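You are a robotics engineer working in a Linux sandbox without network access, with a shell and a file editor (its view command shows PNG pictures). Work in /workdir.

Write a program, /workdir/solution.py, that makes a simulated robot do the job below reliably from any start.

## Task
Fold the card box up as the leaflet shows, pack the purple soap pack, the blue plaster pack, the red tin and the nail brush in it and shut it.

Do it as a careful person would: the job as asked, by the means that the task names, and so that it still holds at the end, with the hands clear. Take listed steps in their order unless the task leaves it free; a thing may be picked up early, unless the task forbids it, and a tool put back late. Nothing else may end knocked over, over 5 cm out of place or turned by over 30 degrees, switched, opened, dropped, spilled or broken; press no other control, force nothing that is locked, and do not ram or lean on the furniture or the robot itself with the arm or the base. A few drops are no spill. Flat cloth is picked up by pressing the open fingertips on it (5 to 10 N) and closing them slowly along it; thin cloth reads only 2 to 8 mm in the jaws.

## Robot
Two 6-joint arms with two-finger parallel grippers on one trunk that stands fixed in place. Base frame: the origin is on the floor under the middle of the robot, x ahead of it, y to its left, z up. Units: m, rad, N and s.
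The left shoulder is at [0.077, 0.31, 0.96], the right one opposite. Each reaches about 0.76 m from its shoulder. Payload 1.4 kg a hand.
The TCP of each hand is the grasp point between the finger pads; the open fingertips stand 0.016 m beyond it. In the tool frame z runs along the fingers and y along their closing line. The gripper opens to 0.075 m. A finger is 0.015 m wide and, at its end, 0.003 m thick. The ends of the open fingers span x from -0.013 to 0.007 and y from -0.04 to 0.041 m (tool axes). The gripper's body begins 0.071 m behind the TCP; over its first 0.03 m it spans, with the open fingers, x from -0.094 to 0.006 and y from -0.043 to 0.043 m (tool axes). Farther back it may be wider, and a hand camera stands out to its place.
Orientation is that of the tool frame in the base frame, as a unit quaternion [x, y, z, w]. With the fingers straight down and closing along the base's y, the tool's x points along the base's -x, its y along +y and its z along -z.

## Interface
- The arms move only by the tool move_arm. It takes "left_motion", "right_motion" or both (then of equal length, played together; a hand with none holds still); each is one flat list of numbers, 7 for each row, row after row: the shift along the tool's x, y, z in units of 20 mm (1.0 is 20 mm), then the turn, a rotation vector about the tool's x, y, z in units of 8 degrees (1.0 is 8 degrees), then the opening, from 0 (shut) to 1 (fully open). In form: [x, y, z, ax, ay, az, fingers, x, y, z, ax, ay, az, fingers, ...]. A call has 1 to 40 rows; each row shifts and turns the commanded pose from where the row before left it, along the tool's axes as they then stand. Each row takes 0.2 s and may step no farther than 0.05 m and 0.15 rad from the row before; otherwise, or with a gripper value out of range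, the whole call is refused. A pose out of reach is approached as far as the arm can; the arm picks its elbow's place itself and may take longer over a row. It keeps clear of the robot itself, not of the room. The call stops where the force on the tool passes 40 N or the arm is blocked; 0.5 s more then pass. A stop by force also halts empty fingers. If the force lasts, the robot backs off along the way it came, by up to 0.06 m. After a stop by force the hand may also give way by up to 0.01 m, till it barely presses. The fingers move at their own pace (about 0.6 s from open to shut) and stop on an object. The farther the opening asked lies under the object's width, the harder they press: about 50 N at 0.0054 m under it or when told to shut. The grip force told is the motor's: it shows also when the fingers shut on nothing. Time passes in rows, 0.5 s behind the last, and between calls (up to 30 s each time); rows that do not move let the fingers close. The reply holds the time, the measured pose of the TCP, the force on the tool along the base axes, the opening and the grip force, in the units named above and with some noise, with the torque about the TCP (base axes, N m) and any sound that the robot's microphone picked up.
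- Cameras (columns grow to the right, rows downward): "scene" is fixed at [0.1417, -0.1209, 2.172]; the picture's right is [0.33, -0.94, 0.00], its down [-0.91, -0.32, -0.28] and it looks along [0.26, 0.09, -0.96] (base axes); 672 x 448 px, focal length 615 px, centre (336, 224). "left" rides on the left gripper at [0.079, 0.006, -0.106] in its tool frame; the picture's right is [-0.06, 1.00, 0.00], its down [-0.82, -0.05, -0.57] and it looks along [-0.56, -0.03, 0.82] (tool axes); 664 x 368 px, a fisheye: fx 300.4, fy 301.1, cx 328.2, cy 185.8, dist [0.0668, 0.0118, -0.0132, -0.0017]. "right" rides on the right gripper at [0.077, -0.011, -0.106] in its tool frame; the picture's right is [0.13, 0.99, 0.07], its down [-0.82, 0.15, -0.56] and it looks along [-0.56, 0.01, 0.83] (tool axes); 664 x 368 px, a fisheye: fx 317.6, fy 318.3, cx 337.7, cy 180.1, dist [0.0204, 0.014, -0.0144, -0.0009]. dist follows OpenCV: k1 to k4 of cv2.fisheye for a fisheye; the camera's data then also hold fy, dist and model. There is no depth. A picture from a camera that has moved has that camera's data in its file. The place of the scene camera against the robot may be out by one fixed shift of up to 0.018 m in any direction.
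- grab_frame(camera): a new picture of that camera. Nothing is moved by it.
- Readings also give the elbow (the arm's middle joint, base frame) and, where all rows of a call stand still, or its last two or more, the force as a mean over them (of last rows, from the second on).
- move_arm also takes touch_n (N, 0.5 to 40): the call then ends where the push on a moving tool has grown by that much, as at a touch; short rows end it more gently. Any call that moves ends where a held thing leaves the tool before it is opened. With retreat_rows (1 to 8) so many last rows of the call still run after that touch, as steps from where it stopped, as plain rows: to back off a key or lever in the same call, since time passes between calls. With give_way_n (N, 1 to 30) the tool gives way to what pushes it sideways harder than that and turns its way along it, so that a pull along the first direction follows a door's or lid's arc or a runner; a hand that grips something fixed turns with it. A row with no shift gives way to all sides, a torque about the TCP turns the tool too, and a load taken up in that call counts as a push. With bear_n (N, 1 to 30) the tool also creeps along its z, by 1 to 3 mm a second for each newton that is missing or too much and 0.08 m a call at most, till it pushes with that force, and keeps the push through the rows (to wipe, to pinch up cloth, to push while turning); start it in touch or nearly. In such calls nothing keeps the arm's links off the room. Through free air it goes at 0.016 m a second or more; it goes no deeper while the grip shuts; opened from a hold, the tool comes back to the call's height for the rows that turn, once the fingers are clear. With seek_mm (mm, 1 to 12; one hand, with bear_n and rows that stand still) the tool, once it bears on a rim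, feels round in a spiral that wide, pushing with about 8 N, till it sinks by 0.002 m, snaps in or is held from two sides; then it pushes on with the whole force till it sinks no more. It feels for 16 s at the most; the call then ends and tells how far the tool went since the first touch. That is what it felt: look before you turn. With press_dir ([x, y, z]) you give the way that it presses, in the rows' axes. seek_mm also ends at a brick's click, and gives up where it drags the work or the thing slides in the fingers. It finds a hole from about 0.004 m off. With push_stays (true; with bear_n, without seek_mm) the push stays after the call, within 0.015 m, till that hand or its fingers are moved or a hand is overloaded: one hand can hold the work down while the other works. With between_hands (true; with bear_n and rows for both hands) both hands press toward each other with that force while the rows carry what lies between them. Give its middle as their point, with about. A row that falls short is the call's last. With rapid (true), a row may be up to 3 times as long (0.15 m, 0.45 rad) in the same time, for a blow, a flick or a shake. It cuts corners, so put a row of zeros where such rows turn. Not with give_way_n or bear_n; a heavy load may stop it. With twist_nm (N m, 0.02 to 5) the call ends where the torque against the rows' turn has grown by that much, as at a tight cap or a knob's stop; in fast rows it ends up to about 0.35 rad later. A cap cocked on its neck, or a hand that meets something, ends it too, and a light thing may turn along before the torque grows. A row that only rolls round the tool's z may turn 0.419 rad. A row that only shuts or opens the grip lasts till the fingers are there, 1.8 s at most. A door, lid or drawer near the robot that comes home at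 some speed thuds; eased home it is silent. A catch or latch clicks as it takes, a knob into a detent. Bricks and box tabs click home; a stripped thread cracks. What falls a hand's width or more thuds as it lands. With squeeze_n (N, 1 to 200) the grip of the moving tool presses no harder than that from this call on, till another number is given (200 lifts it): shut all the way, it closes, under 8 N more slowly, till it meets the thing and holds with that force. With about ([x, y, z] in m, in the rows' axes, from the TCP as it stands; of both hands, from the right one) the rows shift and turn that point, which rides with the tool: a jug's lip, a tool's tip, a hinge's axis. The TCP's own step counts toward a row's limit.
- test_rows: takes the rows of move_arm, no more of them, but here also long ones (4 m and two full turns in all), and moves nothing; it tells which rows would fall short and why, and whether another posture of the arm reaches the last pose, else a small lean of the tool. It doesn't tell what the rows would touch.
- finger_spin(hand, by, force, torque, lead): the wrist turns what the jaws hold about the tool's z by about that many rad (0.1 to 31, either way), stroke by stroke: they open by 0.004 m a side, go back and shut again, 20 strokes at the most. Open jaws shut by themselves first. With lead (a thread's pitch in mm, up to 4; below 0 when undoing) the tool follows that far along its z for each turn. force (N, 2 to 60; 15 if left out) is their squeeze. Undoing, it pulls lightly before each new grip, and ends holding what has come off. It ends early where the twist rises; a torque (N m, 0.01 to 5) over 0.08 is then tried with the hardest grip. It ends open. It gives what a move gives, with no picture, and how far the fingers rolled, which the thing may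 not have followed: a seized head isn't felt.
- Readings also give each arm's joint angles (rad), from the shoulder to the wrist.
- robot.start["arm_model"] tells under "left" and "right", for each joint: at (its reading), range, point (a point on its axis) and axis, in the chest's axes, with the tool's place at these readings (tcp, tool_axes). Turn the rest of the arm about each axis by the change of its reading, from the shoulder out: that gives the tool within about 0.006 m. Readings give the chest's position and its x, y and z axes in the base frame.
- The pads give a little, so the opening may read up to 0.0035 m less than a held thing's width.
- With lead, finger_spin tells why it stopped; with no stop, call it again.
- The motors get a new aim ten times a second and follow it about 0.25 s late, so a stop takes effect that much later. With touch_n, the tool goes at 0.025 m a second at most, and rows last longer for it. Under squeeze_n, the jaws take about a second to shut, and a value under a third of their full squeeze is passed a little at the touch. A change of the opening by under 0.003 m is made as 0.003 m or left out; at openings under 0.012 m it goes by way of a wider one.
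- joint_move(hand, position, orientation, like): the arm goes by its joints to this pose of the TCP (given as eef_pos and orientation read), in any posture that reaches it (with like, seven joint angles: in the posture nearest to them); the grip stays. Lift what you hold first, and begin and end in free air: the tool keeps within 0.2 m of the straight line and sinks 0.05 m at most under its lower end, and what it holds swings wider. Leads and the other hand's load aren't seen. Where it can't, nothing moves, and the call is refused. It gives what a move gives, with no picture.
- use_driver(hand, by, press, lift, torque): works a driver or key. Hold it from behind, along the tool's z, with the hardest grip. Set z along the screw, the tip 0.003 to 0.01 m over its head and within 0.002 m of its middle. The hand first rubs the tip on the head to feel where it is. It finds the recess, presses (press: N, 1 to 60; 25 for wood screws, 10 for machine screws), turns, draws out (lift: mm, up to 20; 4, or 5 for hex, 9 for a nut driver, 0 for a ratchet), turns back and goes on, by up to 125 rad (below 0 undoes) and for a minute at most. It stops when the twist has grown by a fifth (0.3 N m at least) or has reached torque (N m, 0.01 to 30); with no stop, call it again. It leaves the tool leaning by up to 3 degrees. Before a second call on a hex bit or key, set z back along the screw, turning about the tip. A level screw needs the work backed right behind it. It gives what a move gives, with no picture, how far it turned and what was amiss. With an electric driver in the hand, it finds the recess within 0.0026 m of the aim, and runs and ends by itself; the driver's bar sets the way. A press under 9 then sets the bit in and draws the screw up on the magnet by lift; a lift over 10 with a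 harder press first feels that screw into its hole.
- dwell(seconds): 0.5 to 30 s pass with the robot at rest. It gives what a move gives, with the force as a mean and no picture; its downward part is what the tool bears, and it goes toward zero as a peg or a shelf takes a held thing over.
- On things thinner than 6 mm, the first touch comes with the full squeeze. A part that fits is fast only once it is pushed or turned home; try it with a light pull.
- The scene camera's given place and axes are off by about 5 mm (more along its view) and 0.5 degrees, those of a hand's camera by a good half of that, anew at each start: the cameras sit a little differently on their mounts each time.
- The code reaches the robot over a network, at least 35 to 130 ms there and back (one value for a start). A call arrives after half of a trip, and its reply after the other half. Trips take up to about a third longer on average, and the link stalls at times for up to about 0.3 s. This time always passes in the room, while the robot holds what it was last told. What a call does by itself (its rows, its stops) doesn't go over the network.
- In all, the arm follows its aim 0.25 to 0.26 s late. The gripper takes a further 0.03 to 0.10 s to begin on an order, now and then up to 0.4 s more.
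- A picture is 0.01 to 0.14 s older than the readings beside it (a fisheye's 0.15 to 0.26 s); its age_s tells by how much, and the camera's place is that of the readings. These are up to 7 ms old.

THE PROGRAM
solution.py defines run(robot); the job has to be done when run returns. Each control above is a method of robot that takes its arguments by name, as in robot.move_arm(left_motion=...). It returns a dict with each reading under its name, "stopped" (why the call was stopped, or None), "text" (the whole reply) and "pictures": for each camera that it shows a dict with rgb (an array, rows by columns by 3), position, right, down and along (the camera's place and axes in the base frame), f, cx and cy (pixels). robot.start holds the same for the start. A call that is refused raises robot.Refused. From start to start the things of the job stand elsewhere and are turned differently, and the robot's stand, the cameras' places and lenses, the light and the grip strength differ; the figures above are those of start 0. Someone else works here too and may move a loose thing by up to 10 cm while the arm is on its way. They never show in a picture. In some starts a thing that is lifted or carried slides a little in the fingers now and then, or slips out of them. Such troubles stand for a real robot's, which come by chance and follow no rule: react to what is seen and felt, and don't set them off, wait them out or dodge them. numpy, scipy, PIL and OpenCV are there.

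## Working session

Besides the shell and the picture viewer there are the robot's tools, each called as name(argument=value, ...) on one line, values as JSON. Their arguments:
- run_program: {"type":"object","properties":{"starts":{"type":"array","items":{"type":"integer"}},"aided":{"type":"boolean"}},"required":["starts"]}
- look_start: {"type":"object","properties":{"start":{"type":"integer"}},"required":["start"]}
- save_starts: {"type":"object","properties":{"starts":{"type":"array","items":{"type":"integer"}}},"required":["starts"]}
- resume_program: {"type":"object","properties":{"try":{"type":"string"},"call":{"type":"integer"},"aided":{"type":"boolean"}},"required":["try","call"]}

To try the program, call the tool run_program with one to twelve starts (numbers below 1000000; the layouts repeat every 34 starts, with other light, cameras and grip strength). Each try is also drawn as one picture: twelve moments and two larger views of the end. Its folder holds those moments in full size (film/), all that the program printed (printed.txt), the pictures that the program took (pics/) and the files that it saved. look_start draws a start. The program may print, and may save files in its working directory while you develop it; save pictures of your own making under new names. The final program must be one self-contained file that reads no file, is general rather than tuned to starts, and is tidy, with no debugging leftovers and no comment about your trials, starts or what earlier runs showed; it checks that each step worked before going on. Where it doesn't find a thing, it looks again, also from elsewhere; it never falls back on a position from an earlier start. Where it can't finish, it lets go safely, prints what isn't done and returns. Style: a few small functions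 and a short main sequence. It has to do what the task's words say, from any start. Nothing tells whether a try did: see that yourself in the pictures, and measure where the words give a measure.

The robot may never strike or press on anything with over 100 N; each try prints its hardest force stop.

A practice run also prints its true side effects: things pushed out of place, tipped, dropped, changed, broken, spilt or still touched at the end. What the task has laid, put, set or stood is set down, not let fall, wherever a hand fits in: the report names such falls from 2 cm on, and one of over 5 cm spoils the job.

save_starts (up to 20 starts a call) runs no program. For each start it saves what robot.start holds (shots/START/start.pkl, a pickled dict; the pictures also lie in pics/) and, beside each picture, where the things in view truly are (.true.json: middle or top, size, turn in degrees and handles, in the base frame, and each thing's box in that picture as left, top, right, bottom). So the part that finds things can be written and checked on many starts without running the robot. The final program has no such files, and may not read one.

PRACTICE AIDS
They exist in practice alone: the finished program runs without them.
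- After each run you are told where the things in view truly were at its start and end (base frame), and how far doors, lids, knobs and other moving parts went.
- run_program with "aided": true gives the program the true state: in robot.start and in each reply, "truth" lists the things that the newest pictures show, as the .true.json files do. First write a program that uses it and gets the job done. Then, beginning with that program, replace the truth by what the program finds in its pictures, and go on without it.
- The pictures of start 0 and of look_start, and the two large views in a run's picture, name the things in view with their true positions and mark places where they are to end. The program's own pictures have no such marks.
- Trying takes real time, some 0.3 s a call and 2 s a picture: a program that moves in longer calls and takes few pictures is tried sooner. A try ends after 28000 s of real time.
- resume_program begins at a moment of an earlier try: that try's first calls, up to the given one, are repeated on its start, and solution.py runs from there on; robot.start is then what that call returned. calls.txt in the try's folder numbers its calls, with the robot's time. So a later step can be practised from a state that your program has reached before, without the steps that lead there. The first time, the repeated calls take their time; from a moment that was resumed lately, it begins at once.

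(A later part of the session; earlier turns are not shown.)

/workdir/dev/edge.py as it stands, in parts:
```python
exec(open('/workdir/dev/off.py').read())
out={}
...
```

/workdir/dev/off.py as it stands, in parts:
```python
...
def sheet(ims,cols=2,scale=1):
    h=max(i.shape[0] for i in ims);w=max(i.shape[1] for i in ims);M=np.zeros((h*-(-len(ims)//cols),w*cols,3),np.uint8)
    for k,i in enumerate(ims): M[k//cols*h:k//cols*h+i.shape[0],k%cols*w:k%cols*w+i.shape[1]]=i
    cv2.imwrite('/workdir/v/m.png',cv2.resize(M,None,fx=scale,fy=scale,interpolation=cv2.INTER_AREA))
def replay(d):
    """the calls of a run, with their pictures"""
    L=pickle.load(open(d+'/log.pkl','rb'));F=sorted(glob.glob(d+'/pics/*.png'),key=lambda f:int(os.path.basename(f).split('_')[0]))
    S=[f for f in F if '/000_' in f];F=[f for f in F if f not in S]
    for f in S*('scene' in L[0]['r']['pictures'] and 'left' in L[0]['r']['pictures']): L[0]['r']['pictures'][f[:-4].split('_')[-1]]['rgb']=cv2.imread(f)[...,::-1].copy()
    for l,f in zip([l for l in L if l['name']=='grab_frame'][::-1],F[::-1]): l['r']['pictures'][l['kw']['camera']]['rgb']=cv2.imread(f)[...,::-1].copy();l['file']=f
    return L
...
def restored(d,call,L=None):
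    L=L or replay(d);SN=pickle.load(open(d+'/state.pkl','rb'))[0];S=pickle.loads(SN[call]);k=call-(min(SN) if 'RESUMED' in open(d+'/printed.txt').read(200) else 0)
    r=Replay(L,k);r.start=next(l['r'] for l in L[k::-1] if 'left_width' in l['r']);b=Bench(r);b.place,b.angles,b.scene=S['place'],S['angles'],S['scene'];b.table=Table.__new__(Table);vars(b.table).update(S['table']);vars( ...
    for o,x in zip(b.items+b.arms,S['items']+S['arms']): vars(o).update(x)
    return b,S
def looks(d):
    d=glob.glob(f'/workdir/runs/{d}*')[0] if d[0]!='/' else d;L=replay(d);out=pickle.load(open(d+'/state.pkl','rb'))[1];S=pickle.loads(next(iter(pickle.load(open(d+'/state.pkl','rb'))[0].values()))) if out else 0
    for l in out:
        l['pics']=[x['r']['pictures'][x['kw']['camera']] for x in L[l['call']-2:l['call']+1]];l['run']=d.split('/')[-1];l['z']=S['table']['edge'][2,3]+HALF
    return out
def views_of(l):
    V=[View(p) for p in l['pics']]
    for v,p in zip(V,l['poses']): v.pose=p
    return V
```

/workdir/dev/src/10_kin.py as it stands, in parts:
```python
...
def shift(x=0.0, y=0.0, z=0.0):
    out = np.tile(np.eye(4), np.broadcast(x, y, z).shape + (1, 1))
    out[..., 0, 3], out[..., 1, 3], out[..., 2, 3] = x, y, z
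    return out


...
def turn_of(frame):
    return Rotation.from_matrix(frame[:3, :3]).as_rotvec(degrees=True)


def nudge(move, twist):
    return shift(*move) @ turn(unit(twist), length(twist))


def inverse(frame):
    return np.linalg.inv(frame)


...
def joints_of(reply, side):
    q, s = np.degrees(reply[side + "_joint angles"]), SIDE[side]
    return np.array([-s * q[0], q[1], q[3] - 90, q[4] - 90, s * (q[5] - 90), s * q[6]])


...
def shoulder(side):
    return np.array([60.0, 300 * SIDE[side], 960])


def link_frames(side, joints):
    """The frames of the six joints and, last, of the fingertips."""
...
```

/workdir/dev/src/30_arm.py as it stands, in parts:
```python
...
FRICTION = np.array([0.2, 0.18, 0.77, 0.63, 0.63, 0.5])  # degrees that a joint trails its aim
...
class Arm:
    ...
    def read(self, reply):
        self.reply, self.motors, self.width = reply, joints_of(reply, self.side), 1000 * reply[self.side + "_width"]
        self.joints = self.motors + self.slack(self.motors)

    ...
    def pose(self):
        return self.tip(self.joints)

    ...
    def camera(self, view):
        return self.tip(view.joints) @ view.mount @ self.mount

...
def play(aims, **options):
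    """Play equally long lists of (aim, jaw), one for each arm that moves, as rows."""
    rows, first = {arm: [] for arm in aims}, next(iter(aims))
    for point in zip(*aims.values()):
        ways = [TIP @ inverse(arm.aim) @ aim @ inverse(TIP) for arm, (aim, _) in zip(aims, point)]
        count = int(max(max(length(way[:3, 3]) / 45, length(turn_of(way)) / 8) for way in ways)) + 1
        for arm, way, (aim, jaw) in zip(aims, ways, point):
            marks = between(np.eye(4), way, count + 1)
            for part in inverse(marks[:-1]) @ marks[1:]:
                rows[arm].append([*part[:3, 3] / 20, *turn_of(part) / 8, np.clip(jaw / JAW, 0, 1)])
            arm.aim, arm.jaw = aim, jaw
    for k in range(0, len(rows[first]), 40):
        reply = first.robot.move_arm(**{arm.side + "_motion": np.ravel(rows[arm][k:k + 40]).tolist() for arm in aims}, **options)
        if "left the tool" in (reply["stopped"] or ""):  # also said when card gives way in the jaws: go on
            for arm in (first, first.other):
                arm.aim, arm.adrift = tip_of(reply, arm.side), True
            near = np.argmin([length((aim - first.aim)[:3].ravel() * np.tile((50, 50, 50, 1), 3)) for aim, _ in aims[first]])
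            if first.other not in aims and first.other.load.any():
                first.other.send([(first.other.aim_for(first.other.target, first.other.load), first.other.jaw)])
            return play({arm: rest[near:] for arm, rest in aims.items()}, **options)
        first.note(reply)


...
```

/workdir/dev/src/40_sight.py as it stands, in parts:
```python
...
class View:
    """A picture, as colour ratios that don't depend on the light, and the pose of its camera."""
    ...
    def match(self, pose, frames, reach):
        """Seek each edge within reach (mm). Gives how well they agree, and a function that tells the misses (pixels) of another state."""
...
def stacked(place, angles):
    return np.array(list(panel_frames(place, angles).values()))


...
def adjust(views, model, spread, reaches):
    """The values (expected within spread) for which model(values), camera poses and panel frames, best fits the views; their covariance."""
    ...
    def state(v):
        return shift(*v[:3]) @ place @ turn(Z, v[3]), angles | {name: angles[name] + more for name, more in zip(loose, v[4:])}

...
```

View /workdir/v/m.png

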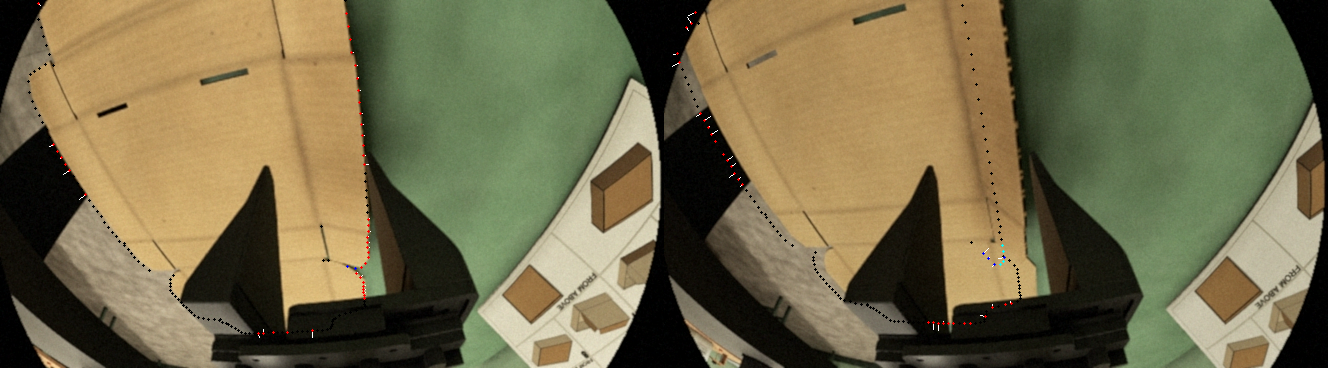

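```bash
cd /workdir/dev; cat src/40_sight.py src/65_survey.py
```

```text
# ---------------------------------------------------------------- pictures

GREEN, WARM, BRIGHT, RED = range(4)  # the layers of a view


def edge_marks(gap=8):
    """Points along all panels' outlines, with the panel's number and the direction that leads off it."""
    marks = []
    for number, outline in enumerate(OUTLINE.values()):
        for a, b in zip(outline, np.roll(outline, 1, axis=0)):
            out, count = unit(np.cross(b - a, Z)), int(length(b - a) / gap)
            out *= np.sign(out @ (a - outline.mean(0)))
            marks += [(number, a + (b - a) * (k + 0.5) / count, out) for k in range(count)]
    return map(np.array, zip(*marks))


MARK_PANEL, MARK_POINT, MARK_OUT = edge_marks()
SLABS = np.array([(outline.min(0) - HALF * Z, outline.max(0) + HALF * Z) for outline in OUTLINE.values()])


def each(frames, points, weight=1):
    """Every point (weight 1) or direction (weight 0) carried by its own frame."""
    return np.einsum("nij,nj->ni", frames[:, :3, :3], points) + weight * frames[:, :3, 3]


def first_hit(eye, points, frames, margin=0):
    """How far the rays from the eye through these points go till they meet each panel."""
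    back = inverse(frames)
    start, rays = carry(back, eye)[:, None], unit(points - eye) @ np.swapaxes(back[:, :3, :3], 1, 2) + 1e-9
    low, high = (SLABS[:, :1] - margin - start) / rays, (SLABS[:, 1:] + margin - start) / rays
    enter, leave = np.minimum(low, high).max(-1), np.maximum(low, high).min(-1)
    return np.where((enter < leave) & (enter > 0), enter, np.inf)


class View:
    """A picture, as colour ratios that don't depend on the light, and the pose of its camera."""

    def __init__(self, picture):
        self.lens, self.pose = picture, np.eye(4)
        self.pose[:3] = np.c_[picture["right"], picture["down"], picture["along"], 1000 * np.array(picture["position"])]
        rgb = cv2.GaussianBlur(picture["rgb"].astype(np.float32), (0, 0), 0.7)
        r, g, b = np.moveaxis(np.log(rgb + 8), -1, 0)
        self.layers = np.dstack([2 * g - r - b, r - b, g, rgb[..., 0] - rgb[..., 1]])

    def pixels(self, points, pose=None):
        x, y, z = np.moveaxis(carry(inverse(self.pose if pose is None else pose), points), -1, 0)
        lens, scale = self.lens, 1 / np.maximum(z, 1)
        if "dist" in lens:
            off = np.hypot(x, y) + 1e-9
            angle = np.minimum(np.arctan2(off, z), 1.4)
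            scale = angle * np.polyval([*lens["dist"][::-1], 1], angle**2) / off
        return np.stack([lens["cx"] + lens["f"] * scale * x, lens["cy"] + lens.get("fy", lens["f"]) * scale * y], axis=-1) - 0.5

    def at(self, pixels):
        """The layers at these pixels (a table of them); not a number outside the picture."""
        if not pixels.size:
            return np.empty((*pixels.shape[:2], 4))
        return cv2.remap(self.layers, pixels.astype(np.float32), None, cv2.INTER_LINEAR, borderValue=(np.nan,) * 4)

    def edges(self, pose, frames):
        """The card's edges in sight: panel, point on it, point in the room, the way off the edge, and whether card lies behind."""
        frame, eye = frames[MARK_PANEL], pose[:3, 3]
        out, ray = each(frame, MARK_OUT, 0), each(frame, MARK_POINT) - eye
        across = unit(np.cross(np.cross(out, frame[:, :3, 2]), ray))
        across *= np.sign((across * out).sum(-1))[:, None]
        local = MARK_POINT + np.where((across * frame[:, :3, 2]).sum(-1) > 0, HALF, frame[:, 2, 2] - HALF)[:, None] * Z
        points = each(frame, local)
        hits = first_hit(eye, points + across * (1 + 2 * length(ray) / self.lens["f"])[:, None], frames)
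        hits[MARK_PANEL, np.arange(len(points))] = np.inf
        behind, inner = frames[hits.argmin(0)], np.isfinite(hits.min(0))
        apart = abs(((points - behind[:, :3, 3]) * behind[:, :3, 2]).sum(-1)) > 8
        seen = ~inner | apart & (hits.min(0) > length(ray))
        return MARK_PANEL[seen], local[seen], points[seen], across[seen], inner[seen]

    def match(self, pose, frames, reach):
        """Seek each edge within reach (mm). Gives how well they agree, and a function that tells the misses (pixels) of another state."""
        panel, local, points, across, inner = self.edges(pose, frames)
        middle = self.pixels(points, pose)
        normal = self.pixels(points + across, pose) - middle
        pitch, normal = np.maximum(length(normal) * reach / 10, 0.8), unit(normal)
        line = self.at(middle[:, None] + (pitch[:, None] * np.arange(-13, 14))[..., None] * normal[:, None])
        change = np.nan_to_num(line[:, 6:] - line[:, :-6])
        to_table = np.minimum(change[..., GREEN] / 0.15, -change[..., WARM] / 0.25)
        on_card = (np.minimum(line[:, 6:], line[:, :-6])[..., RED] > 6) & (abs(change[..., WARM]) < 0.3)
        strength = np.where(inner[:, None], abs(change[..., BRIGHT]) / 0.2 * on_card, to_table)
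        slope = np.nan_to_num(np.where(inner[:, None], np.diff(line[..., BRIGHT]), np.minimum(np.diff(line[..., RED]), 0))) ** 2
        spot = np.argmax(np.minimum(strength, 2) * (1 - np.linspace(-0.7, 0.7, 21) ** 2), axis=1)[:, None]
        near = spot + np.arange(6)
        weights = np.take_along_axis(slope, near, 1) + 1e-9
        offset = pitch * (np.average(near, 1, weights) - 12.5)
        trust = np.clip(2 * np.take_along_axis(strength, spot, 1)[:, 0] - 0.8, 0, 1)
        inside, outside = line[:, 7], line[:, 19]
        amiss = np.maximum(inside[:, RED] < -5, np.where(inner, 0.3, 0.8) * (outside[:, RED] > 6) * (outside[:, WARM] > 0.5))
        agreement = (1 + amiss) * trust * np.exp(-(offset / (2.5 * pitch)) ** 2) - amiss
        use, weight = trust > 0, trust * np.where(inner, 0.4, 1)

        def misses(pose, frames):
            moved = self.pixels(each(frames[panel[use]], local[use]), pose) - middle[use]
            miss = (moved * normal[use]).sum(-1) - offset[use]
            return weight[use] * miss / np.hypot(1.5 * pitch[use], miss)

        misses.dev = dict(panel=panel, local=local, middle=middle, normal=normal, offset=offset, trust=trust, inner=inner, points=points)
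        return agreement, misses


def stacked(place, angles):
    return np.array(list(panel_frames(place, angles).values()))


def agreement(views, place, angles, reach=4):
    frames = stacked(place, angles)
    return sum(view.match(view.pose, frames, reach)[0].sum() for view in views)


def adjust(views, model, spread, reaches):
    """The values (expected within spread) for which model(values), camera poses and panel frames, best fits the views; their covariance."""
    values = np.zeros(len(spread))
    for reach in reaches:
        poses, frames = model(values * spread)
        matches = [view.match(pose, frames, reach)[1] for view, pose in zip(views, poses)]

        def misses(values):
            poses, frames = model(values * spread)
            return np.concatenate([2 * match(pose, frames) for match, pose in zip(matches, poses)] + [values])

        fit = least_squares(misses, values, max_nfev=5)
        values = fit.x
    return values * spread, inverse(fit.jac.T @ fit.jac) * np.outer(spread, spread)


def search(probes, place, spans, steps, contrast):
    """The place, within spans of x, y and turn from this one, where the probes (a view, points inside, points outside) show most contrast."""

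    def score(places):
        seen = [[view] + [view.at(view.pixels(carry(places, points))) for points in pair] for view, *pair in probes if len(pair[0])]
        return sum(np.clip(np.nan_to_num(contrast(view, a, a - b)), -0.3, 1).mean(-1) for view, a, b in seen) + np.zeros(len(places))

    spans, steps = np.array(spans, float), np.array(steps, float)
    for _ in range(3):
        dx, dy, yaw = np.array(list(product(*(np.arange(-span, span + 1e-3, gap) for span, gap in zip(spans, steps))))).T
        places = shift(dx, dy) @ place @ turn(Z, yaw)
        scores = np.concatenate([score(part) for part in np.array_split(places, len(places) // 1000 + 1)])
        place, spans, steps = places[np.argmax(scores)], np.minimum(spans, 1.5 * steps), steps / 2
    return place


def seek_card(views, place, angles, spans, gap):
    """A rough search for the blank, folded by these angles."""
    probes = []
    for view in views:
        *_, points, across, inner = view.edges(inverse(place) @ view.pose, stacked(np.eye(4), angles))
        probes.append((view, *((points + way * gap * across)[~inner][::3] for way in (-0.7, 0.7))))
    return search(probes, place, spans, (gap, gap, 0.3 * gap), lambda view, inside, d: np.minimum(-d[..., GREEN] / 0.15, d[..., WARM] / 0.25))


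def align(view, place):
    """From one view of the flat blank near this place: how many edge points agree, the camera's pose against the blank, its covariance."""
    pose, flat = inverse(place) @ view.pose, stacked(np.eye(4), {})
    values, doubt = adjust([view], lambda v: ([pose @ nudge(v[:3], v[3:])], flat), np.repeat((20.0, 4), 3), (30, 16, 8, 4, 2))
    pose = pose @ nudge(values[:3], values[3:])
    return view.match(pose, flat, 2)[0].sum(), pose, doubt


def refine(views, place, angles, doubts):
    """Fit the place and the angles in doubt to the views, of which all but the first may be a little off. Gives the agreement, too."""
    loose = [name for name in doubts if abs(angles[name]) > 2]

    def state(v):
        return shift(*v[:3]) @ place @ turn(Z, v[3]), angles | {name: angles[name] + more for name, more in zip(loose, v[4:])}

    def model(v):
        return [view.pose @ nudge(*off) for view, off in zip(views, v[4 + len(loose):].reshape(-1, 2, 3))], stacked(*state(v))

    slips = [(0.3, 0.15)] + [(1.5, 0.15)] * (len(views) - 1)
    values, _ = adjust(views, model, np.r_[8, 8, 1, 3, [doubts[name] for name in loose], np.repeat(slips, 3)], (12, 6, 3))
    poses, frames = model(values)
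    return sum(view.match(pose, frames, 3)[0].sum() for view, pose in zip(views, poses)), *state(values)


def guesses(name):
    """States to try when this crease is in doubt."""
    if name == "lid":
        return [{"back": back, "lid": lid} for back, lid in product(range(20, 91, 7), range(0, 92, 7))]
    if name == "inner":
        return [{"front": front, "rim": 50, "inner": inner} for front, inner in product(range(30, 87, 7), range(0, 71, 7))]
    return [{name: angle} for angle in range(0, 117, 4)]


def track(views, place, angles, changed, fixed):
    """The blank's place and angles, from where they are expected or, if it fits better, from wherever the blank has got to."""
    doubts, fits = {name: 4 if name in changed else 1.5 for name in HINGE if name not in fixed}, []
    for state in [angles, angles | {"tilt": 1 - angles["tilt"]}] if 15 < angles["back"] < 60 else [angles]:
        for start in (place, seek_card(views, place, state, (132, 132, 54), 12)):
            if fits and length(stacked(start, state)[:, :3, 3] - stacked(*fits[-1][1:])[:, :3, 3]).max() < 10:
                break
            fit = refine(views, start, state, doubts)
            for name in filter(doubts.get, changed):
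                _, at, now = fit
                best = max([{}, *guesses(name)], key=lambda guess: agreement(views, at, now | guess) - 5 * bool(guess))
                if best:
                    fit = max(fit, refine(views, at, now | best, doubts), key=lambda other: other[0] + 6 * (other is fit))
            fits.append(fit)
    return max(fits, key=lambda fit: fit[0] + 10 * (fit is fits[0]))[1:]


# ---------------------------------------------------------------- getting to know the place

SURE = 60  # edge points of the flat blank that have to agree in a view


def find_flat(bench):
    """Find the flat blank and the table round it, from both hands drawn up and the scene camera."""
    for lean in (0, 15, 30):
        for arm in bench.arms:
            arm.move(*(step(tip, JAW) for tip in arm.tip(np.linspace(arm.goal, TUCKED - lean * np.eye(6)[3], 16))), pace=45)
        for arm in bench.arms:
            arm.regain()
        bench.robot.dwell(seconds=0.5)
        views = [bench.snap(owner) for owner in (None, *bench.arms)]
        fits = [align(view, seek_card([view], bench.place, {}, (180, 280, 180), 20)) for view in views]
        best = np.argmax([fit[0] for fit in fits])
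        if fits[best][0] > 1.5 * SURE:
            break
    else:
        raise Trouble("the blank isn't in sight")
    fits = [align(view, seek_card([view], level(views[best].pose @ inverse(fits[best][1])), {}, (60, 60, 12), 20)) for view in views]
    good = [(view, pose) for view, (count, pose, _) in zip(views, fits) if count > SURE]
    bench.place = level(np.mean([view.pose @ inverse(pose) for view, pose in good], axis=0))
    for view, pose in good:
        view.pose = bench.place @ pose
    bench.scene, bench.table = views[0].pose, Table([view for view, _ in good], bench.place[2, 3] - HALF)


def level(frame):
    return shift(*frame[:3, 3]) @ turn(Z, atan(frame[1, 0], frame[0, 0]))


def survey_postures(bench, arm, count):
    """Postures as unlike each other as can be, in all of which the hand's camera sees much of the blank."""
    spots = carry(bench.place, list(product((-120, 0, 120), range(-200, 341, 90), (80, 140, 200))))
    tips = np.concatenate([arm.stance(spots, *s) for s in product((-15, 0, 20, 45), (-45, -20, 0, 20, 45), range(-100, 101, 40))])
    joints, margin = arm.solve(tips)
    joints = joints[margin > 6]
    joints = joints[arm.sees(joints, card_points(bench.frames(place=bench.place))[::3]) > 0.55]
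    joints = joints[bench.room(arm, joints, bench.place, avoid=arm.other.balls(arm.other.joints)) > 40]
    chosen = [arm.joints]
    for _ in range(count):
        chosen.append(joints[np.argmax(length((joints[:, None] - chosen) * (1, 1, 1, 1, 1, 0.6)).min(1))])
    route = [chosen.pop(0)]
    while chosen:
        route.append(chosen.pop(np.argmin(length(chosen - route[-1]))))
    return route


def calibrate(bench, arm):
    """Learn the arm's errors from how the flat blank looks in many postures."""
    shots, errors, spread = [], np.zeros(18), np.repeat((3, 3, 20, 1, 4, 0.3), 3)

    def misses(errors):
        arm.correct(errors * spread)
        gaps = [(weight, inverse(bench.place @ pose) @ arm.camera(view)) for view, pose, weight in shots]
        return np.concatenate([weight @ np.r_[gap[:3, 3], turn_of(gap)] for weight, gap in gaps] + [errors])

    for joints in survey_postures(bench, arm, 12):
        bench.travel(arm, arm.tip(joints), JAW)
        bench.robot.dwell(seconds=0.5)
        view = bench.snap(arm)
        starts = bench.place, seek_card([view], bench.place, {}, (60, 60, 12), 20)
        count, pose, doubt = max((align(view, start) for start in starts), key=lambda fit: fit[0])
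        if count > SURE:
            shots.append((view, pose, np.linalg.cholesky(inverse(doubt + np.diag(np.repeat((0.5, 0.1), 3) ** 2))).T))
            errors = least_squares(misses, errors, loss="soft_l1", max_nfev=12).x
            arm.correct(errors * spread)
    bench.park(arm)
    return len(shots) > 8 and np.percentile(abs(misses(errors)), 90) < 4


def survey(bench):
    """Find the blank and calibrate both arms on it; start again if it is moved meanwhile."""
    for _ in range(3):
        find_flat(bench)
        with suppress(Trouble, bench.robot.Refused):
            bench.park()
            if all(calibrate(bench, arm) for arm in bench.arms) and all(agreement([bench.snap(arm)], bench.place, {}) > SURE for arm in bench.arms):
                return
        bench.withdraw()
    raise Trouble("the hands' cameras don't agree on the blank")


def find_items(bench, items):
    """Look for these items from above, from more places if that doesn't show them all."""
    points = ground((500, 0, bench.table.edge[2, 3] + TALL / 2), (350, 750), 4)
    free = card_distance(points, bench.frames(place=bench.place)) > 10
    free &= (bench.table.distance(points) > 10) & (carry(inverse(bench.table.edge), points)[..., 0] > 0)
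    views = [bench.snap(None)]
    for bearings, lean in (((-25, 15), 0), ((-10, 25), 25), ((-45, 0), 15)):
        for arm in bench.arms:
            for bearing in bearings:
                bench.travel(arm, arm.tip(TUCKED + (bearing * SIDE[arm.side], 0, 0, -lean, 0, 0)), JAW)
                bench.robot.dwell(seconds=0.5)
                views.append(bench.snap(arm))
            bench.park(arm)
        bench.table.find_ends(views)
        items = [item for item in items if not (item.seek(views, points, free) and item.measure(views, stacked(bench.place, bench.angles)))]
        if not items:
            return
    for item in items:
        item.place = None
    raise Trouble(f"the {items[0].name} isn't in sight")
```

```bash
cd /workdir/dev; cat > /tmp/a.py <<'E'
exec(open('/workdir/dev/off.py').read())
for run in sys.argv[1:]:
    Ls=looks(run);S=pickle.loads(next(iter(pickle.load(open(glob.glob(f'/workdir/runs/{run}*')[0]+'/state.pkl','rb'))[0].values())))
    L=pickle.load(open(glob.glob(f'/workdir/runs/{run}*')[0]+'/log.pkl','rb'))
    print(run,*[(a['side'],a['zero'],(a['base']@np.r_[shoulder(a['side']),1])[:3]-shoulder(a['side']),turn_of(a['base']),a['mount'][:3,3]) for a in S['arms']],sep='\n')
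    for l in Ls[:22]:
        if l['tp'] is None: continue
        V=views_of(l);v=V[0];A=l['a1']|{k:x for k,x in l['T'].items() if k!='tilt'};F=stacked(l['tp'],A)
        x,c=adjust([v],lambda x:([v.pose@nudge(x[:3],x[3:])],F),np.repeat((5.,2),3),(30,16,8,4,2))
        P=v.pose@nudge(x[:3],x[3:]);side=L[l['call']-2]['kw']['camera'];j=joints_of(L[l['call']-3]['r'],side)
        tip=np.array([0,0,150.,1])
        print(l['no'],side[0],'j',j.round(),'agree',int(v.match(v.pose,stacked(l['p1'],l['a1']),3)[0].sum()),int(v.match(P,F,3)[0].sum()),'cam',x,'tip err',(P@tip-v.pose@tip)[:3])
E
./py /tmp/a.py 090_start102 090_start110 | tr -s ' '
```

```text
090_start102
('left', array([ 0.9, -0.4, 0.5, 5. , -0.7, -1.4]), array([18.9, -4. , 1.6]), array([-0.4, -0.8, 0.1]), array([ 0. , -1.7, 2.4]))
('right', array([ 1.2, 0.3, 0. , 1.4, -0.2, -2.3]), array([14.4, -7.9, 3.9]), array([ 0.2, -1.2, 0.1]), array([2.6, 1.1, 1.4]))
113 r j [-12. 19. 29. -51. 7. -17.] agree 104 114 cam [ 0.6 0.2 -0.8 0.2 -0.2 -0.1] tip err [-0.6 0.3 0.5]
118 l j [-18. 54. -27. -60. -12. -7.] agree 64 84 cam [-5.4 -0.8 -3.3 0.1 -0.1 0.1] tip err [-6.2 -2.6 0.5]
137 r j [-38. -1. 5. -12. 20. 80.] agree 123 126 cam [ 5.9 -1. 1.8 -0. -0.4 0.3] tip err [-3. 3.9 -2.2]
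143 l j [-18. 54. -28. -30. 1. 114.] agree 26 37 cam [ 5.1 -1.7 0.1 -0.4 0.3 -0. ] tip err [-5.9 -0.3 -0.3]
157 l j [ 38. -0. 4. -12. -20. -80.] agree 78 80 cam [-2.1 -0.4 1.2 0.1 0.3 -0.2] tip err [-0.5 -1.4 -1.2]
162 r j [ 3. 41. -7. -35. 8. 6.] agree 107 107 cam [ 0.3 0.8 0.3 0. 0.1 -0.2] tip err [0.6 0.6 0.2]
167 l j [ -6. 25. 19. -51. -7. 15.] agree 83 84 cam [ 0.8 1.7 -1.2 0.2 0. 0.1] tip err [0. 1. 1.5]
190 r j [-39. -1. 5. -12. 20. 80.] agree 124 125 cam [ 2.4 0.1 4. -0.1 -0.1 0.1] tip err [ 0.7 3.9 -2.1]
196 l j [-15. 51. -24. -32. 1. 112.] agree 33 37 cam [ 4.3 -0.4 0.2 -0.3 0.2 -0.1] tip err [-4.8 0.5 0.3]
216 l j [ 39. -1. 5. -12. -20. -80.] agree 79 79 cam [ 0.2 -0.6 2.6 -0.1 -0.1 0.1] tip err [ 1.2 -1.6 -1.6]
221 l j [-25. 55. -32. -28. 1. -56.] agree 13 28 cam [-4.7 1. 3.5 -0.4 -0.4 -0.1] tip err [-5.6 -3.8 -1.7]
242 l j [ 37. -2. 4. -12. -20. -79.] agree 69 71 cam [-2.3 -2.4 -0.1 -0.3 0.2 0.4] tip err [-1.9 -0.5 -1.5]
247 l j [-28. 69. -57. -14. -1. -53.] agree -26 31 cam [-15. -2.7 8. -0.9 -0.7 -0. ] tip err [-17. -5. -5.9]
255 l j [ 38. -1. 5. -12. -20. -79.] agree 89 88 cam [ 0.2 -0.5 0.9 0.1 -0. -0.3] tip err [ 0.4 -0.1 -1.2]
259 l j [ 38. -1. 5. -12. -20. -79.] agree 88 88 cam [-0.3 0.8 0.2 0.2 0. -0.3] tip err [-0. -0.4 0.1]
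263 l j [ 38. -1. 5. -12. -20. -79.] agree 88 89 cam [-0.2 -0.4 0.5 0.1 -0. -0.2] tip err [-0.1 -0.2 -0.8]
267 l j [ 38. -1. 5. -12. -20. -79.] agree 87 88 cam [ 0.1 0.5 0.8 0.2 -0. -0.3] tip err [ 0.5 -0.5 -0.5]
271 l j [ 38. -1. 5. -12. -20. -79.] agree 88 88 cam [-0.5 -1.6 1.6 0. 0. -0.2] tip err [ 0.2 -0.6 -2.2]
275 l j [ 38. -1. 5. -12. -20. -79.] agree 88 88 cam [-0.6 0.2 0.3 0.2 0. -0.3] tip err [-0.3 -0.4 -0.4]
279 l j [ 38. -1. 5. -12. -20. -79.] agree 88 88 cam [-0. -0.6 1.2 0.1 -0. -0.3] tip err [ 0.4 -0.4 -1.3]
090_start110
('left', array([-0. , -0.1, -0.1, 0.8, -1.1, -0.4]), array([14.4, 4.7, 8.8]), array([ 0.2, -0.9, -0. ]), array([-1.4, 2.5, 4.6]))
('right', array([-0.4, -0.1, -0.2, 5.2, -0. , 1.9]), array([27. , 4.8, 5.7]), array([ 0. , -0.7, -0. ]), array([3.6, 2.7, 5. ]))
120 r j [-17. 32. 11. -33. 9. -7.] agree 124 126 cam [ 0.5 -0.4 -0.7 -0.1 -0.1 -0.1] tip err [-0.4 0.2 0.6]
125 l j [-20. 64. -50. -29. -8. -2.] agree 76 86 cam [-3.5 -0.1 0.2 0.2 -0.2 0.2] tip err [-2.2 -3.4 0.3]
146 r j [-38. -1. 5. -12. 20. 80.] agree 107 115 cam [ 2.7 0.2 0.4 0.3 -0.3 0.3] tip err [-1.4 1.1 -0.7]
151 r j [ 24. 58. -40. -23. 0. 29.] agree 53 61 cam [ 2.5 -9.5 -5.2 -0.4 -0.1 0.5] tip err [-6.6 -7.8 -0.4]
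170 l j [ 38. -1. 5. -12. -20. -80.] agree 73 75 cam [ 2.8 1. 3.8 -0.1 -0.4 0.1] tip err [ 4. -1.7 -0.7]
175 r j [ 28. 56. -34. -26. 0. 28.] agree 37 51 cam [ 2.7 -4.8 -2.5 -0.2 0.1 0.3] tip err [-4.8 -3.1 -0.2]
197 r j [-38. -1. 5. -12. 20. 80.] agree 96 104 cam [ 1.3 0.3 -0.9 0.1 -0.1 -0.3] tip err [-1.1 0.1 0.6]
202 r j [ 28. 53. -30. -35. 9. 27.] agree 49 53 cam [ 0.2 -3.6 -2.6 -0.1 0.2 0.1] tip err [-2.4 -3.4 -0.3]
214 r j [-38. -1. 4. -11. 20. 80.] agree 103 112 cam [-1.2 -0.3 2.1 0.1 0.1 0. ] tip err [ 1.6 0.5 -1.7]
219 l j [-19. 51. -28. -46. 20. 38.] agree 0 0 cam [0. 0. 0. 0. 0. 0.] tip err [0. 0. 0.]
233 r j [ 30. 36. -3. -56. 9. 25.] agree 47 61 cam [-0.7 1.3 -0.8 0.1 0.3 -0.2] tip err [-0.2 0. 1.3]
242 r j [-38. -1. 5. -12. 20. 80.] agree 76 93 cam [-0.4 13.9 -2.4 1.3 0.3 -2.1] tip err [2. 3.7 9.9]
247 r j [ 27. 58. -41. -40. 10. 25.] agree 57 69 cam [ 2.3 -5. -7.3 0.1 -0.2 0.4] tip err [-5.8 -7.2 0.1]
256 l j [ 38. -1. 6. -12. -20. -80.] agree 98 101 cam [ 1.7 -1.2 4.9 -0.3 -0.2 0.1] tip err [ 3.7 -2.2 -2.8]
261 r j [ 71. 40. 12. -90. -53. 9.] agree 69 77 cam [-1.7 -1.5 -2.8 -0.5 0.3 -0. ] tip err [-1.6 -2.1 1.4]
268 l j [ -25. 66. -49. -34. -24. -101.] agree 48 54 cam [-0. 2.8 1.8 0.2 0.1 0.3] tip err [-1.8 -1.9 0.9]
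286 l j [ 38. -1. 5. -12. -20. -80.] agree 167 167 cam [-3.3 2.2 -0.7 0.2 0.3 -0.2] tip err [-1.8 -1.9 1.8]
291 r j [ 32. 32. 30. -117. 22. 104.] agree 112 109 cam [-0.4 0.4 -3. 0.1 0. -0. ] tip err [ 0.5 -2.3 1.9]
298 l j [-30. 24. 18. -51. 0. -5.] agree 124 141 cam [-2.2 0.4 0.5 0.2 0. -0.1] tip err [-1.2 -1.8 -0.2]
317 l j [ 39. -1. 6. -12. -20. -80.] agree 139 142 cam [-2. 5.2 -2.4 0.4 0.1 0.1] tip err [-1.3 -1. 4.9]
322 l j [ -17. 39. -3. -26. -38. -113.] agree 62 62 cam [ 1. 0.9 0.9 -0. 0. -0.2] tip err [ 0.1 -1.5 0.8]
330 r j [ 45. 23. 24. -61. 13. -112.] agree 92 98 cam [-2.2 2.3 -1.8 0.2 -0. -0.2] tip err [-1.5 -2.3 2.1]
```

```bash
cd /workdir/dev; cat > cal.py <<'E'
"""collect calibration shots of runs -> /tmp/shots_RUN.pkl"""
exec(open('/workdir/dev/off.py').read())
for run in sys.argv[1:]:
    d=glob.glob(f'/workdir/runs/{run}*')[0];L=replay(d);SN,LK=pickle.load(open(d+'/state.pkl','rb'));S=pickle.loads(SN[min(SN)]);b,_=restored(d,min(SN),L)
    out=[];arms={a.side:a for a in b.arms};prev={}
    tps={l['call']-k:l for l in LK for k in (1,2)}
    for k,l in enumerate(L):
        if l['name']=='move_arm':
            for s in arms:
                if s+'_motion' in l['kw']: prev[s]=next(x['r'] for x in L[k-1::-1] if 'left_width' in x['r'])
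        if l['name']!='grab_frame' or l['kw']['camera']=='scene': continue
        s=l['kw']['camera'];arm=arms[s];r=next(x['r'] for x in L[k::-1] if 'left_width' in x['r'])
        if k<min(SN): place,A=S['place'],{}
        elif k in tps and tps[k]['tp'] is not None and not tps[k]['T'].get('tilt') and k<480: place,A=tps[k]['tp'],tps[k]['a1']|{n:x for n,x in tps[k]['T'].items() if n!='tilt'}
        else: continue
        place=shift(z=S['place'][2,3]-place[2,3])@place
        m=joints_of(r,s);arm.lead=np.clip(10*(m-joints_of(prev[s],s)),-FRICTION,FRICTION);arm.load=np.zeros(6);arm.read(r)
        v=View(l['r']['pictures'][s]);v.joints,v.mount=arm.joints,inverse(link_frames(s,m)[-1])@v.pose;v.pose=arm.camera(v)
        pose,F=inverse(place)@v.pose,stacked(np.eye(4),A)
        x,c=adjust([v],lambda x:([pose@nudge(x[:3],x[3:])],F),np.repeat((20.,4),3),(30,16,8,4,2));pose=pose@nudge(x[:3],x[3:])
        out.append(dict(k=k,survey=k<min(SN),side=s,motors=m,joints=arm.joints,lead=arm.lead,mount=v.mount,cam=place@pose,doubt=c,count=v.match(pose,F,2)[0].sum(),x=x))
    pickle.dump(out,open(f'/tmp/shots_{run}.pkl','wb'))
E
./py cal.py 090_start102 090_start110 090_start103 & ./py cal.py 090_start104 090_start109 090_start126; wait; cat > /tmp/a.py <<'E'
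exec(open('/workdir/dev/off.py').read())
for run,s in (('090_start102','left'),('090_start110','right')):
    for o in pickle.load(open(f'/tmp/shots_{run}.pkl','rb')):
        if o['side']==s and (o['survey'] or o['k']<260 and abs(o['joints'][1])>5): print(o['k'],o['joints'].round(),int(o['count']),o['x'],o['mount'][:3,3])
E
./py /tmp/a.py | tr -s ' '
```

```text
7 [ 0. 0. 5. -12. 0. -0.] 104 [-0.7 1.5 -0.3 0.2 0.1 -0.1] [ 85. 10.2 -124.7]
13 [ 37. 0. 5. -11. -19. -79.] 116 [-0.3 -0.6 4.4 -0. 0.1 -0.1] [ 85.2 10.1 -124.7]
16 [ -1. 38. -26. -19. -48. -78.] 83 [-3.3 -1.3 0.4 -0. -0. 0. ] [ 85.2 10.5 -124.6]
19 [-33. 61. -43. -36. -21. -63.] 62 [-10.3 2.6 4.2 -0. -0.3 0.1] [ 85.6 10.3 -124.6]
22 [ -22. 21. 11. -51. -21. -103.] 76 [-0. -0.4 -0. 0.2 0.1 0. ] [ 85.2 10.5 -124.6]
25 [ -33. 21. 46. -111. -23. -103.] 54 [-1.4 0. -0.8 0.2 0.3 0.1] [ 84.8 9.8 -124.3]
28 [-59. 29. 25. -95. 28. -11.] 79 [-0.6 -0.7 0.9 -0.2 0.2 0. ] [ 85.1 10.2 -124.8]
31 [-47. 35. -10. -41. 23. -10.] 98 [ 0.3 0.3 -0.3 0. -0. -0.1] [ 85. 10.4 -124.9]
34 [-64. 54. -47. -9. 48. 4.] 90 [-1.4 0.6 0.3 -0. 0.2 0.1] [ 85.3 10.8 -124.9]
37 [-63. 59. -27. -69. 52. 73.] 118 [ 0.8 -0. 0.5 -0. -0.1 0. ] [ 86. 10.9 -125.2]
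40 [-60. 31. -18. -33. 21. 103.] 105 [-1.8 -0.7 -1.1 0.1 0.3 0.2] [ 85.6 10.5 -124.4]
43 [-35. 36. -23. -28. -24. 47.] 115 [ 1. 0.8 -0.3 0.1 -0. -0. ] [ 85.2 10.1 -124.6]
46 [-41. 10. 21. -76. -4. 56.] 108 [-0.8 0.8 0. 0. 0. -0.1] [ 85.5 10.4 -124.4]
49 [ -6. 40. 12. -79. -56. -5.] 100 [ 0.3 -0.5 -0.4 -0.2 -0.1 0.2] [ 85.7 10.1 -125. ]
92 [ 38. -0. 5. -11. -20. -80.] 115 [-0.7 -1. 4.7 0. -0. -0.1] [ 85.3 10.4 -124.9]
116 [-17. 55. -26. -60. -12. -7.] 84 [-5.6 -0.6 -3.7 0.1 -0.1 0.1] [ 85.5 9.9 -124.7]
141 [-18. 54. -28. -30. 1. 114.] 37 [ 5.6 -2.3 0.5 -0.4 0.2 -0. ] [ 85. 10.1 -125.1]
165 [ -6. 26. 20. -51. -7. 15.] 84 [ 1. 1.9 -0.9 0.2 -0. 0.1] [ 85.1 10.1 -124.7]
194 [-15. 52. -24. -32. 1. 112.] 37 [ 3.6 0.1 1.4 -0.3 0.3 -0.3] [ 85.1 10.7 -124.3]
219 [-25. 55. -31. -28. 1. -56.] 25 [-1. 4.6 12. -0.2 -1. -0.6] [ 86. 10.7 -124.4]
245 [-28. 70. -57. -14. -1. -53.] 27 [-15.7 -5.9 5.7 -1.3 -0.6 0.1] [ 85.6 10.5 -124.3]
8 [ 0. 0. 5. -12. -0. 0.] 101 [-0.5 1.3 1.5 0.1 0.2 0. ] [ 76.4 -11. -122.1]
16 [ -0. 0. 5. -27. -0. 0.] 119 [ 0.4 0. 0.9 -0. 0.1 -0. ] [ 76.4 -10.9 -122.1]
61 [-38. -0. 5. -12. 20. 80.] 120 [-1.4 -0.4 2.8 0. 0.1 0.1] [ 76.8 -11.2 -122. ]
64 [ 12. 38. -31. -25. 21. 103.] 93 [ 6.2 -1.1 -1.5 -0.1 -0.5 -0.1] [ 76.9 -10.9 -122.3]
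67 [ 1. 41. 5. -78. 53. 76.] 78 [ 0.4 -0.2 -0.8 -0.1 -0. 0. ] [ 76.5 -11.1 -121.9]
70 [-40. -7. 51. -58. 59. 98.] 127 [-0.3 -0.1 2.4 0.1 -0. 0.2] [ 76.3 -11.4 -121.8]
73 [ 9. 4. 63. -110. 24. 104.] 75 [-1.1 -0.6 -1.8 -0. -0. 0.1] [ 76.3 -11. -121.8]
76 [ 53. -6. 30. -34. -26. 75.] 75 [ 0.4 -3.8 -0.6 -0.5 -0.2 -0.2] [ 76.7 -11. -122.1]
79 [-10. -3. 33. -49. -1. 17.] 98 [-0.2 -0.1 1.9 -0.1 0.1 -0.1] [ 76.5 -10.6 -121.9]
82 [ -7. 46. -16. -10. 41. -31.] 88 [-1.6 -0.8 0.1 -0. 0.2 -0.2] [ 76.3 -11.1 -121.7]
85 [ 21. 4. 12. -16. -0. -91.] 88 [ 0.3 -1.9 -0.3 -0.1 0.1 -0.1] [ 76.4 -11. -122.4]
88 [ -1. -21. 52. -62. 39. -73.] 99 [ 0.4 -1.2 -0.1 -0.1 -0. -0. ] [ 76.4 -10.9 -121.9]
91 [ 59. 27. 27. -83. -54. -80.] 113 [-2.5 0.5 -1.1 0. 0.4 0.1] [ 76.9 -10.8 -122.4]
94 [ 33. 61. -50. -10. -20. -103.] 70 [-8.8 1. 2.4 0.2 -0.6 0.4] [ 76.8 -11. -121.5]
97 [ 49. 58. -50. -7. -48. 73.] 76 [ 2.1 0.2 -0.4 -0. -0. -0.1] [ 75.9 -11.1 -122.1]
118 [-17. 32. 11. -33. 9. -7.] 126 [ 0.6 -0.3 -1.1 -0.1 -0.1 -0.1] [ 76.5 -11. -121.9]
124 [-17. 32. 11. -33. 9. -7.] 126 [ 0.7 -0.3 -1.1 -0.1 -0.1 -0.1] [ 76.5 -11.4 -122.1]
149 [ 24. 59. -40. -23. 0. 29.] 61 [ 2.7 -10.2 -5.2 -0.5 -0.1 0.5] [ 76.7 -11.2 -121.8]
173 [ 27. 56. -34. -26. 0. 28.] 51 [ 2.8 -5.1 -2.8 -0.3 0.1 0.3] [ 76.5 -10.6 -121.8]
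200 [ 28. 54. -30. -34. 9. 27.] 53 [ 0. -3.7 -2.6 -0.2 0.2 0.1] [ 76.7 -10.8 -121.6]
231 [ 30. 37. -3. -56. 9. 25.] 61 [-0.6 1.9 -1.5 0.1 0.3 -0.2] [ 76.8 -10.8 -121.8]
245 [ 27. 59. -41. -39. 10. 25.] 68 [ 2.6 -5.6 -8.1 0. -0.3 0.4] [ 76.6 -11.1 -121.9]
259 [ 71. 41. 12. -89. -53. 9.] 77 [-2.4 -1.2 -3.2 -0.5 0.3 -0. ] [ 76.8 -11.1 -122. ]
```

```bash
cd /workdir/dev; sed -n '/^SIDE/,/^TIP/p;/^def link_frames/,/^def solve/p' src/10_kin.py; cat > /tmp/a.py <<'E'
exec(open('/workdir/dev/off.py').read())
ims=[]
for n in (102,110,103,104,109,126):
    run=f'090_start{n}';d=glob.glob(f'/workdir/runs/{run}*')[0];SN=pickle.load(open(d+'/state.pkl','rb'))[0];S=pickle.loads(SN[min(SN)]);A={a['side']:a for a in S['arms']}
    im=np.full((330,440,3),255,np.uint8)
    print(n,*[(a['zero'],(a['base']@np.r_[shoulder(a['side']),1])[:3]-shoulder(a['side'])) for a in S['arms']])
    for o in pickle.load(open(f'/tmp/shots_{run}.pkl','rb')):
        a=A[o['side']];T=a['base']@link_frames(o['side'],o['joints']+a['zero'])[-1];Tt=o['cam']@inverse(o['mount']@a['mount']);e=(Tt-T)[:3,3]
        if o['count']<25: continue
        P=lambda p:(int(220-p[1]*.45),int(340-p[0]*.45))
        c=(0,0,255) if o['side']=='left' else (255,0,0)
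        cv2.circle(im,P(T[:3,3]),3 if o['survey'] else 1,c,-1);cv2.line(im,P(T[:3,3]),P(T[:3,3]+8*e),c,1)
    cv2.putText(im,str(n),(5,20),0,.6,(0,0,0));ims.append(im)
sheet(ims,3)
E
./py /tmp/a.py | tr -s ' ' | sed 's/array//g'
```

```text
SIDE = {"left": 1, "right": -1}
LINKS = [((0, 0, 0), Z), ((20, 0, 0), Y), ((0, 0, 264), Y), ((245, 0, 60), Y), ((0, 0, -74), X), ((0, 0, 0), Z)]
LOW = np.array([-148.0, -88, -88, -178, -88, -118])
HIGH = np.array([148.0, 118, 85, -1, 88, 118])
TIP = shift(z=16)  # the fingertips' frame in the tool frame
def link_frames(side, joints):
    """The frames of the six joints and, last, of the fingertips."""
    frame, out = shift(*shoulder(side)), []
    for k, (offset, axis) in enumerate(LINKS):
        frame = frame @ shift(*offset) @ turn(axis, joints[..., k])
        out.append(frame)
    return out + [frame @ FLANGE]


def solve_joints(side, tips):
102 (([ 0.9, -0.4, 0.5, 5. , -0.7, -1.4]), ([18.9, -4. , 1.6])) (([ 1.2, 0.3, 0. , 1.4, -0.2, -2.3]), ([14.4, -7.9, 3.9]))
110 (([-0. , -0.1, -0.1, 0.8, -1.1, -0.4]), ([14.4, 4.7, 8.8])) (([-0.4, -0.1, -0.2, 5.2, -0. , 1.9]), ([27. , 4.8, 5.7]))
103 (([-0.3, 0.1, 0.2, 1.1, -1.3, 0.6]), ([ 7.1, 5.9, -2.9])) (([-1.1, -0.6, 0.3, -2.1, 1.5, 2.1]), ([-13.6, 4.9, 0.4]))
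104 (([-0.8, 0.5, 0.5, -1.4, 0.9, 4.1]), ([-18.2, 6.8, 11.2])) (([ 0.2, 0.3, 0.2, -1.6, -3.2, -2.4]), ([-25.3, 8.3, 11.3]))
109 (([ 0.5, -0.6, 0. , 2.3, -1.3, 2.6]), ([-4.1, 9.6, -1.5])) (([ 0.6, -0. , 0.2, -1.5, -0.7, -3.6]), ([-15.8, 4.4, 2.6]))
126 (([-0.5, -0. , 0. , -1.4, -1.1, 0.6]), ([-1.4, 8.9, 1.4])) (([-0.7, 0.2, 0.2, 1.6, 0.3, 1.7]), ([3.4, 8.4, 1.5]))
```

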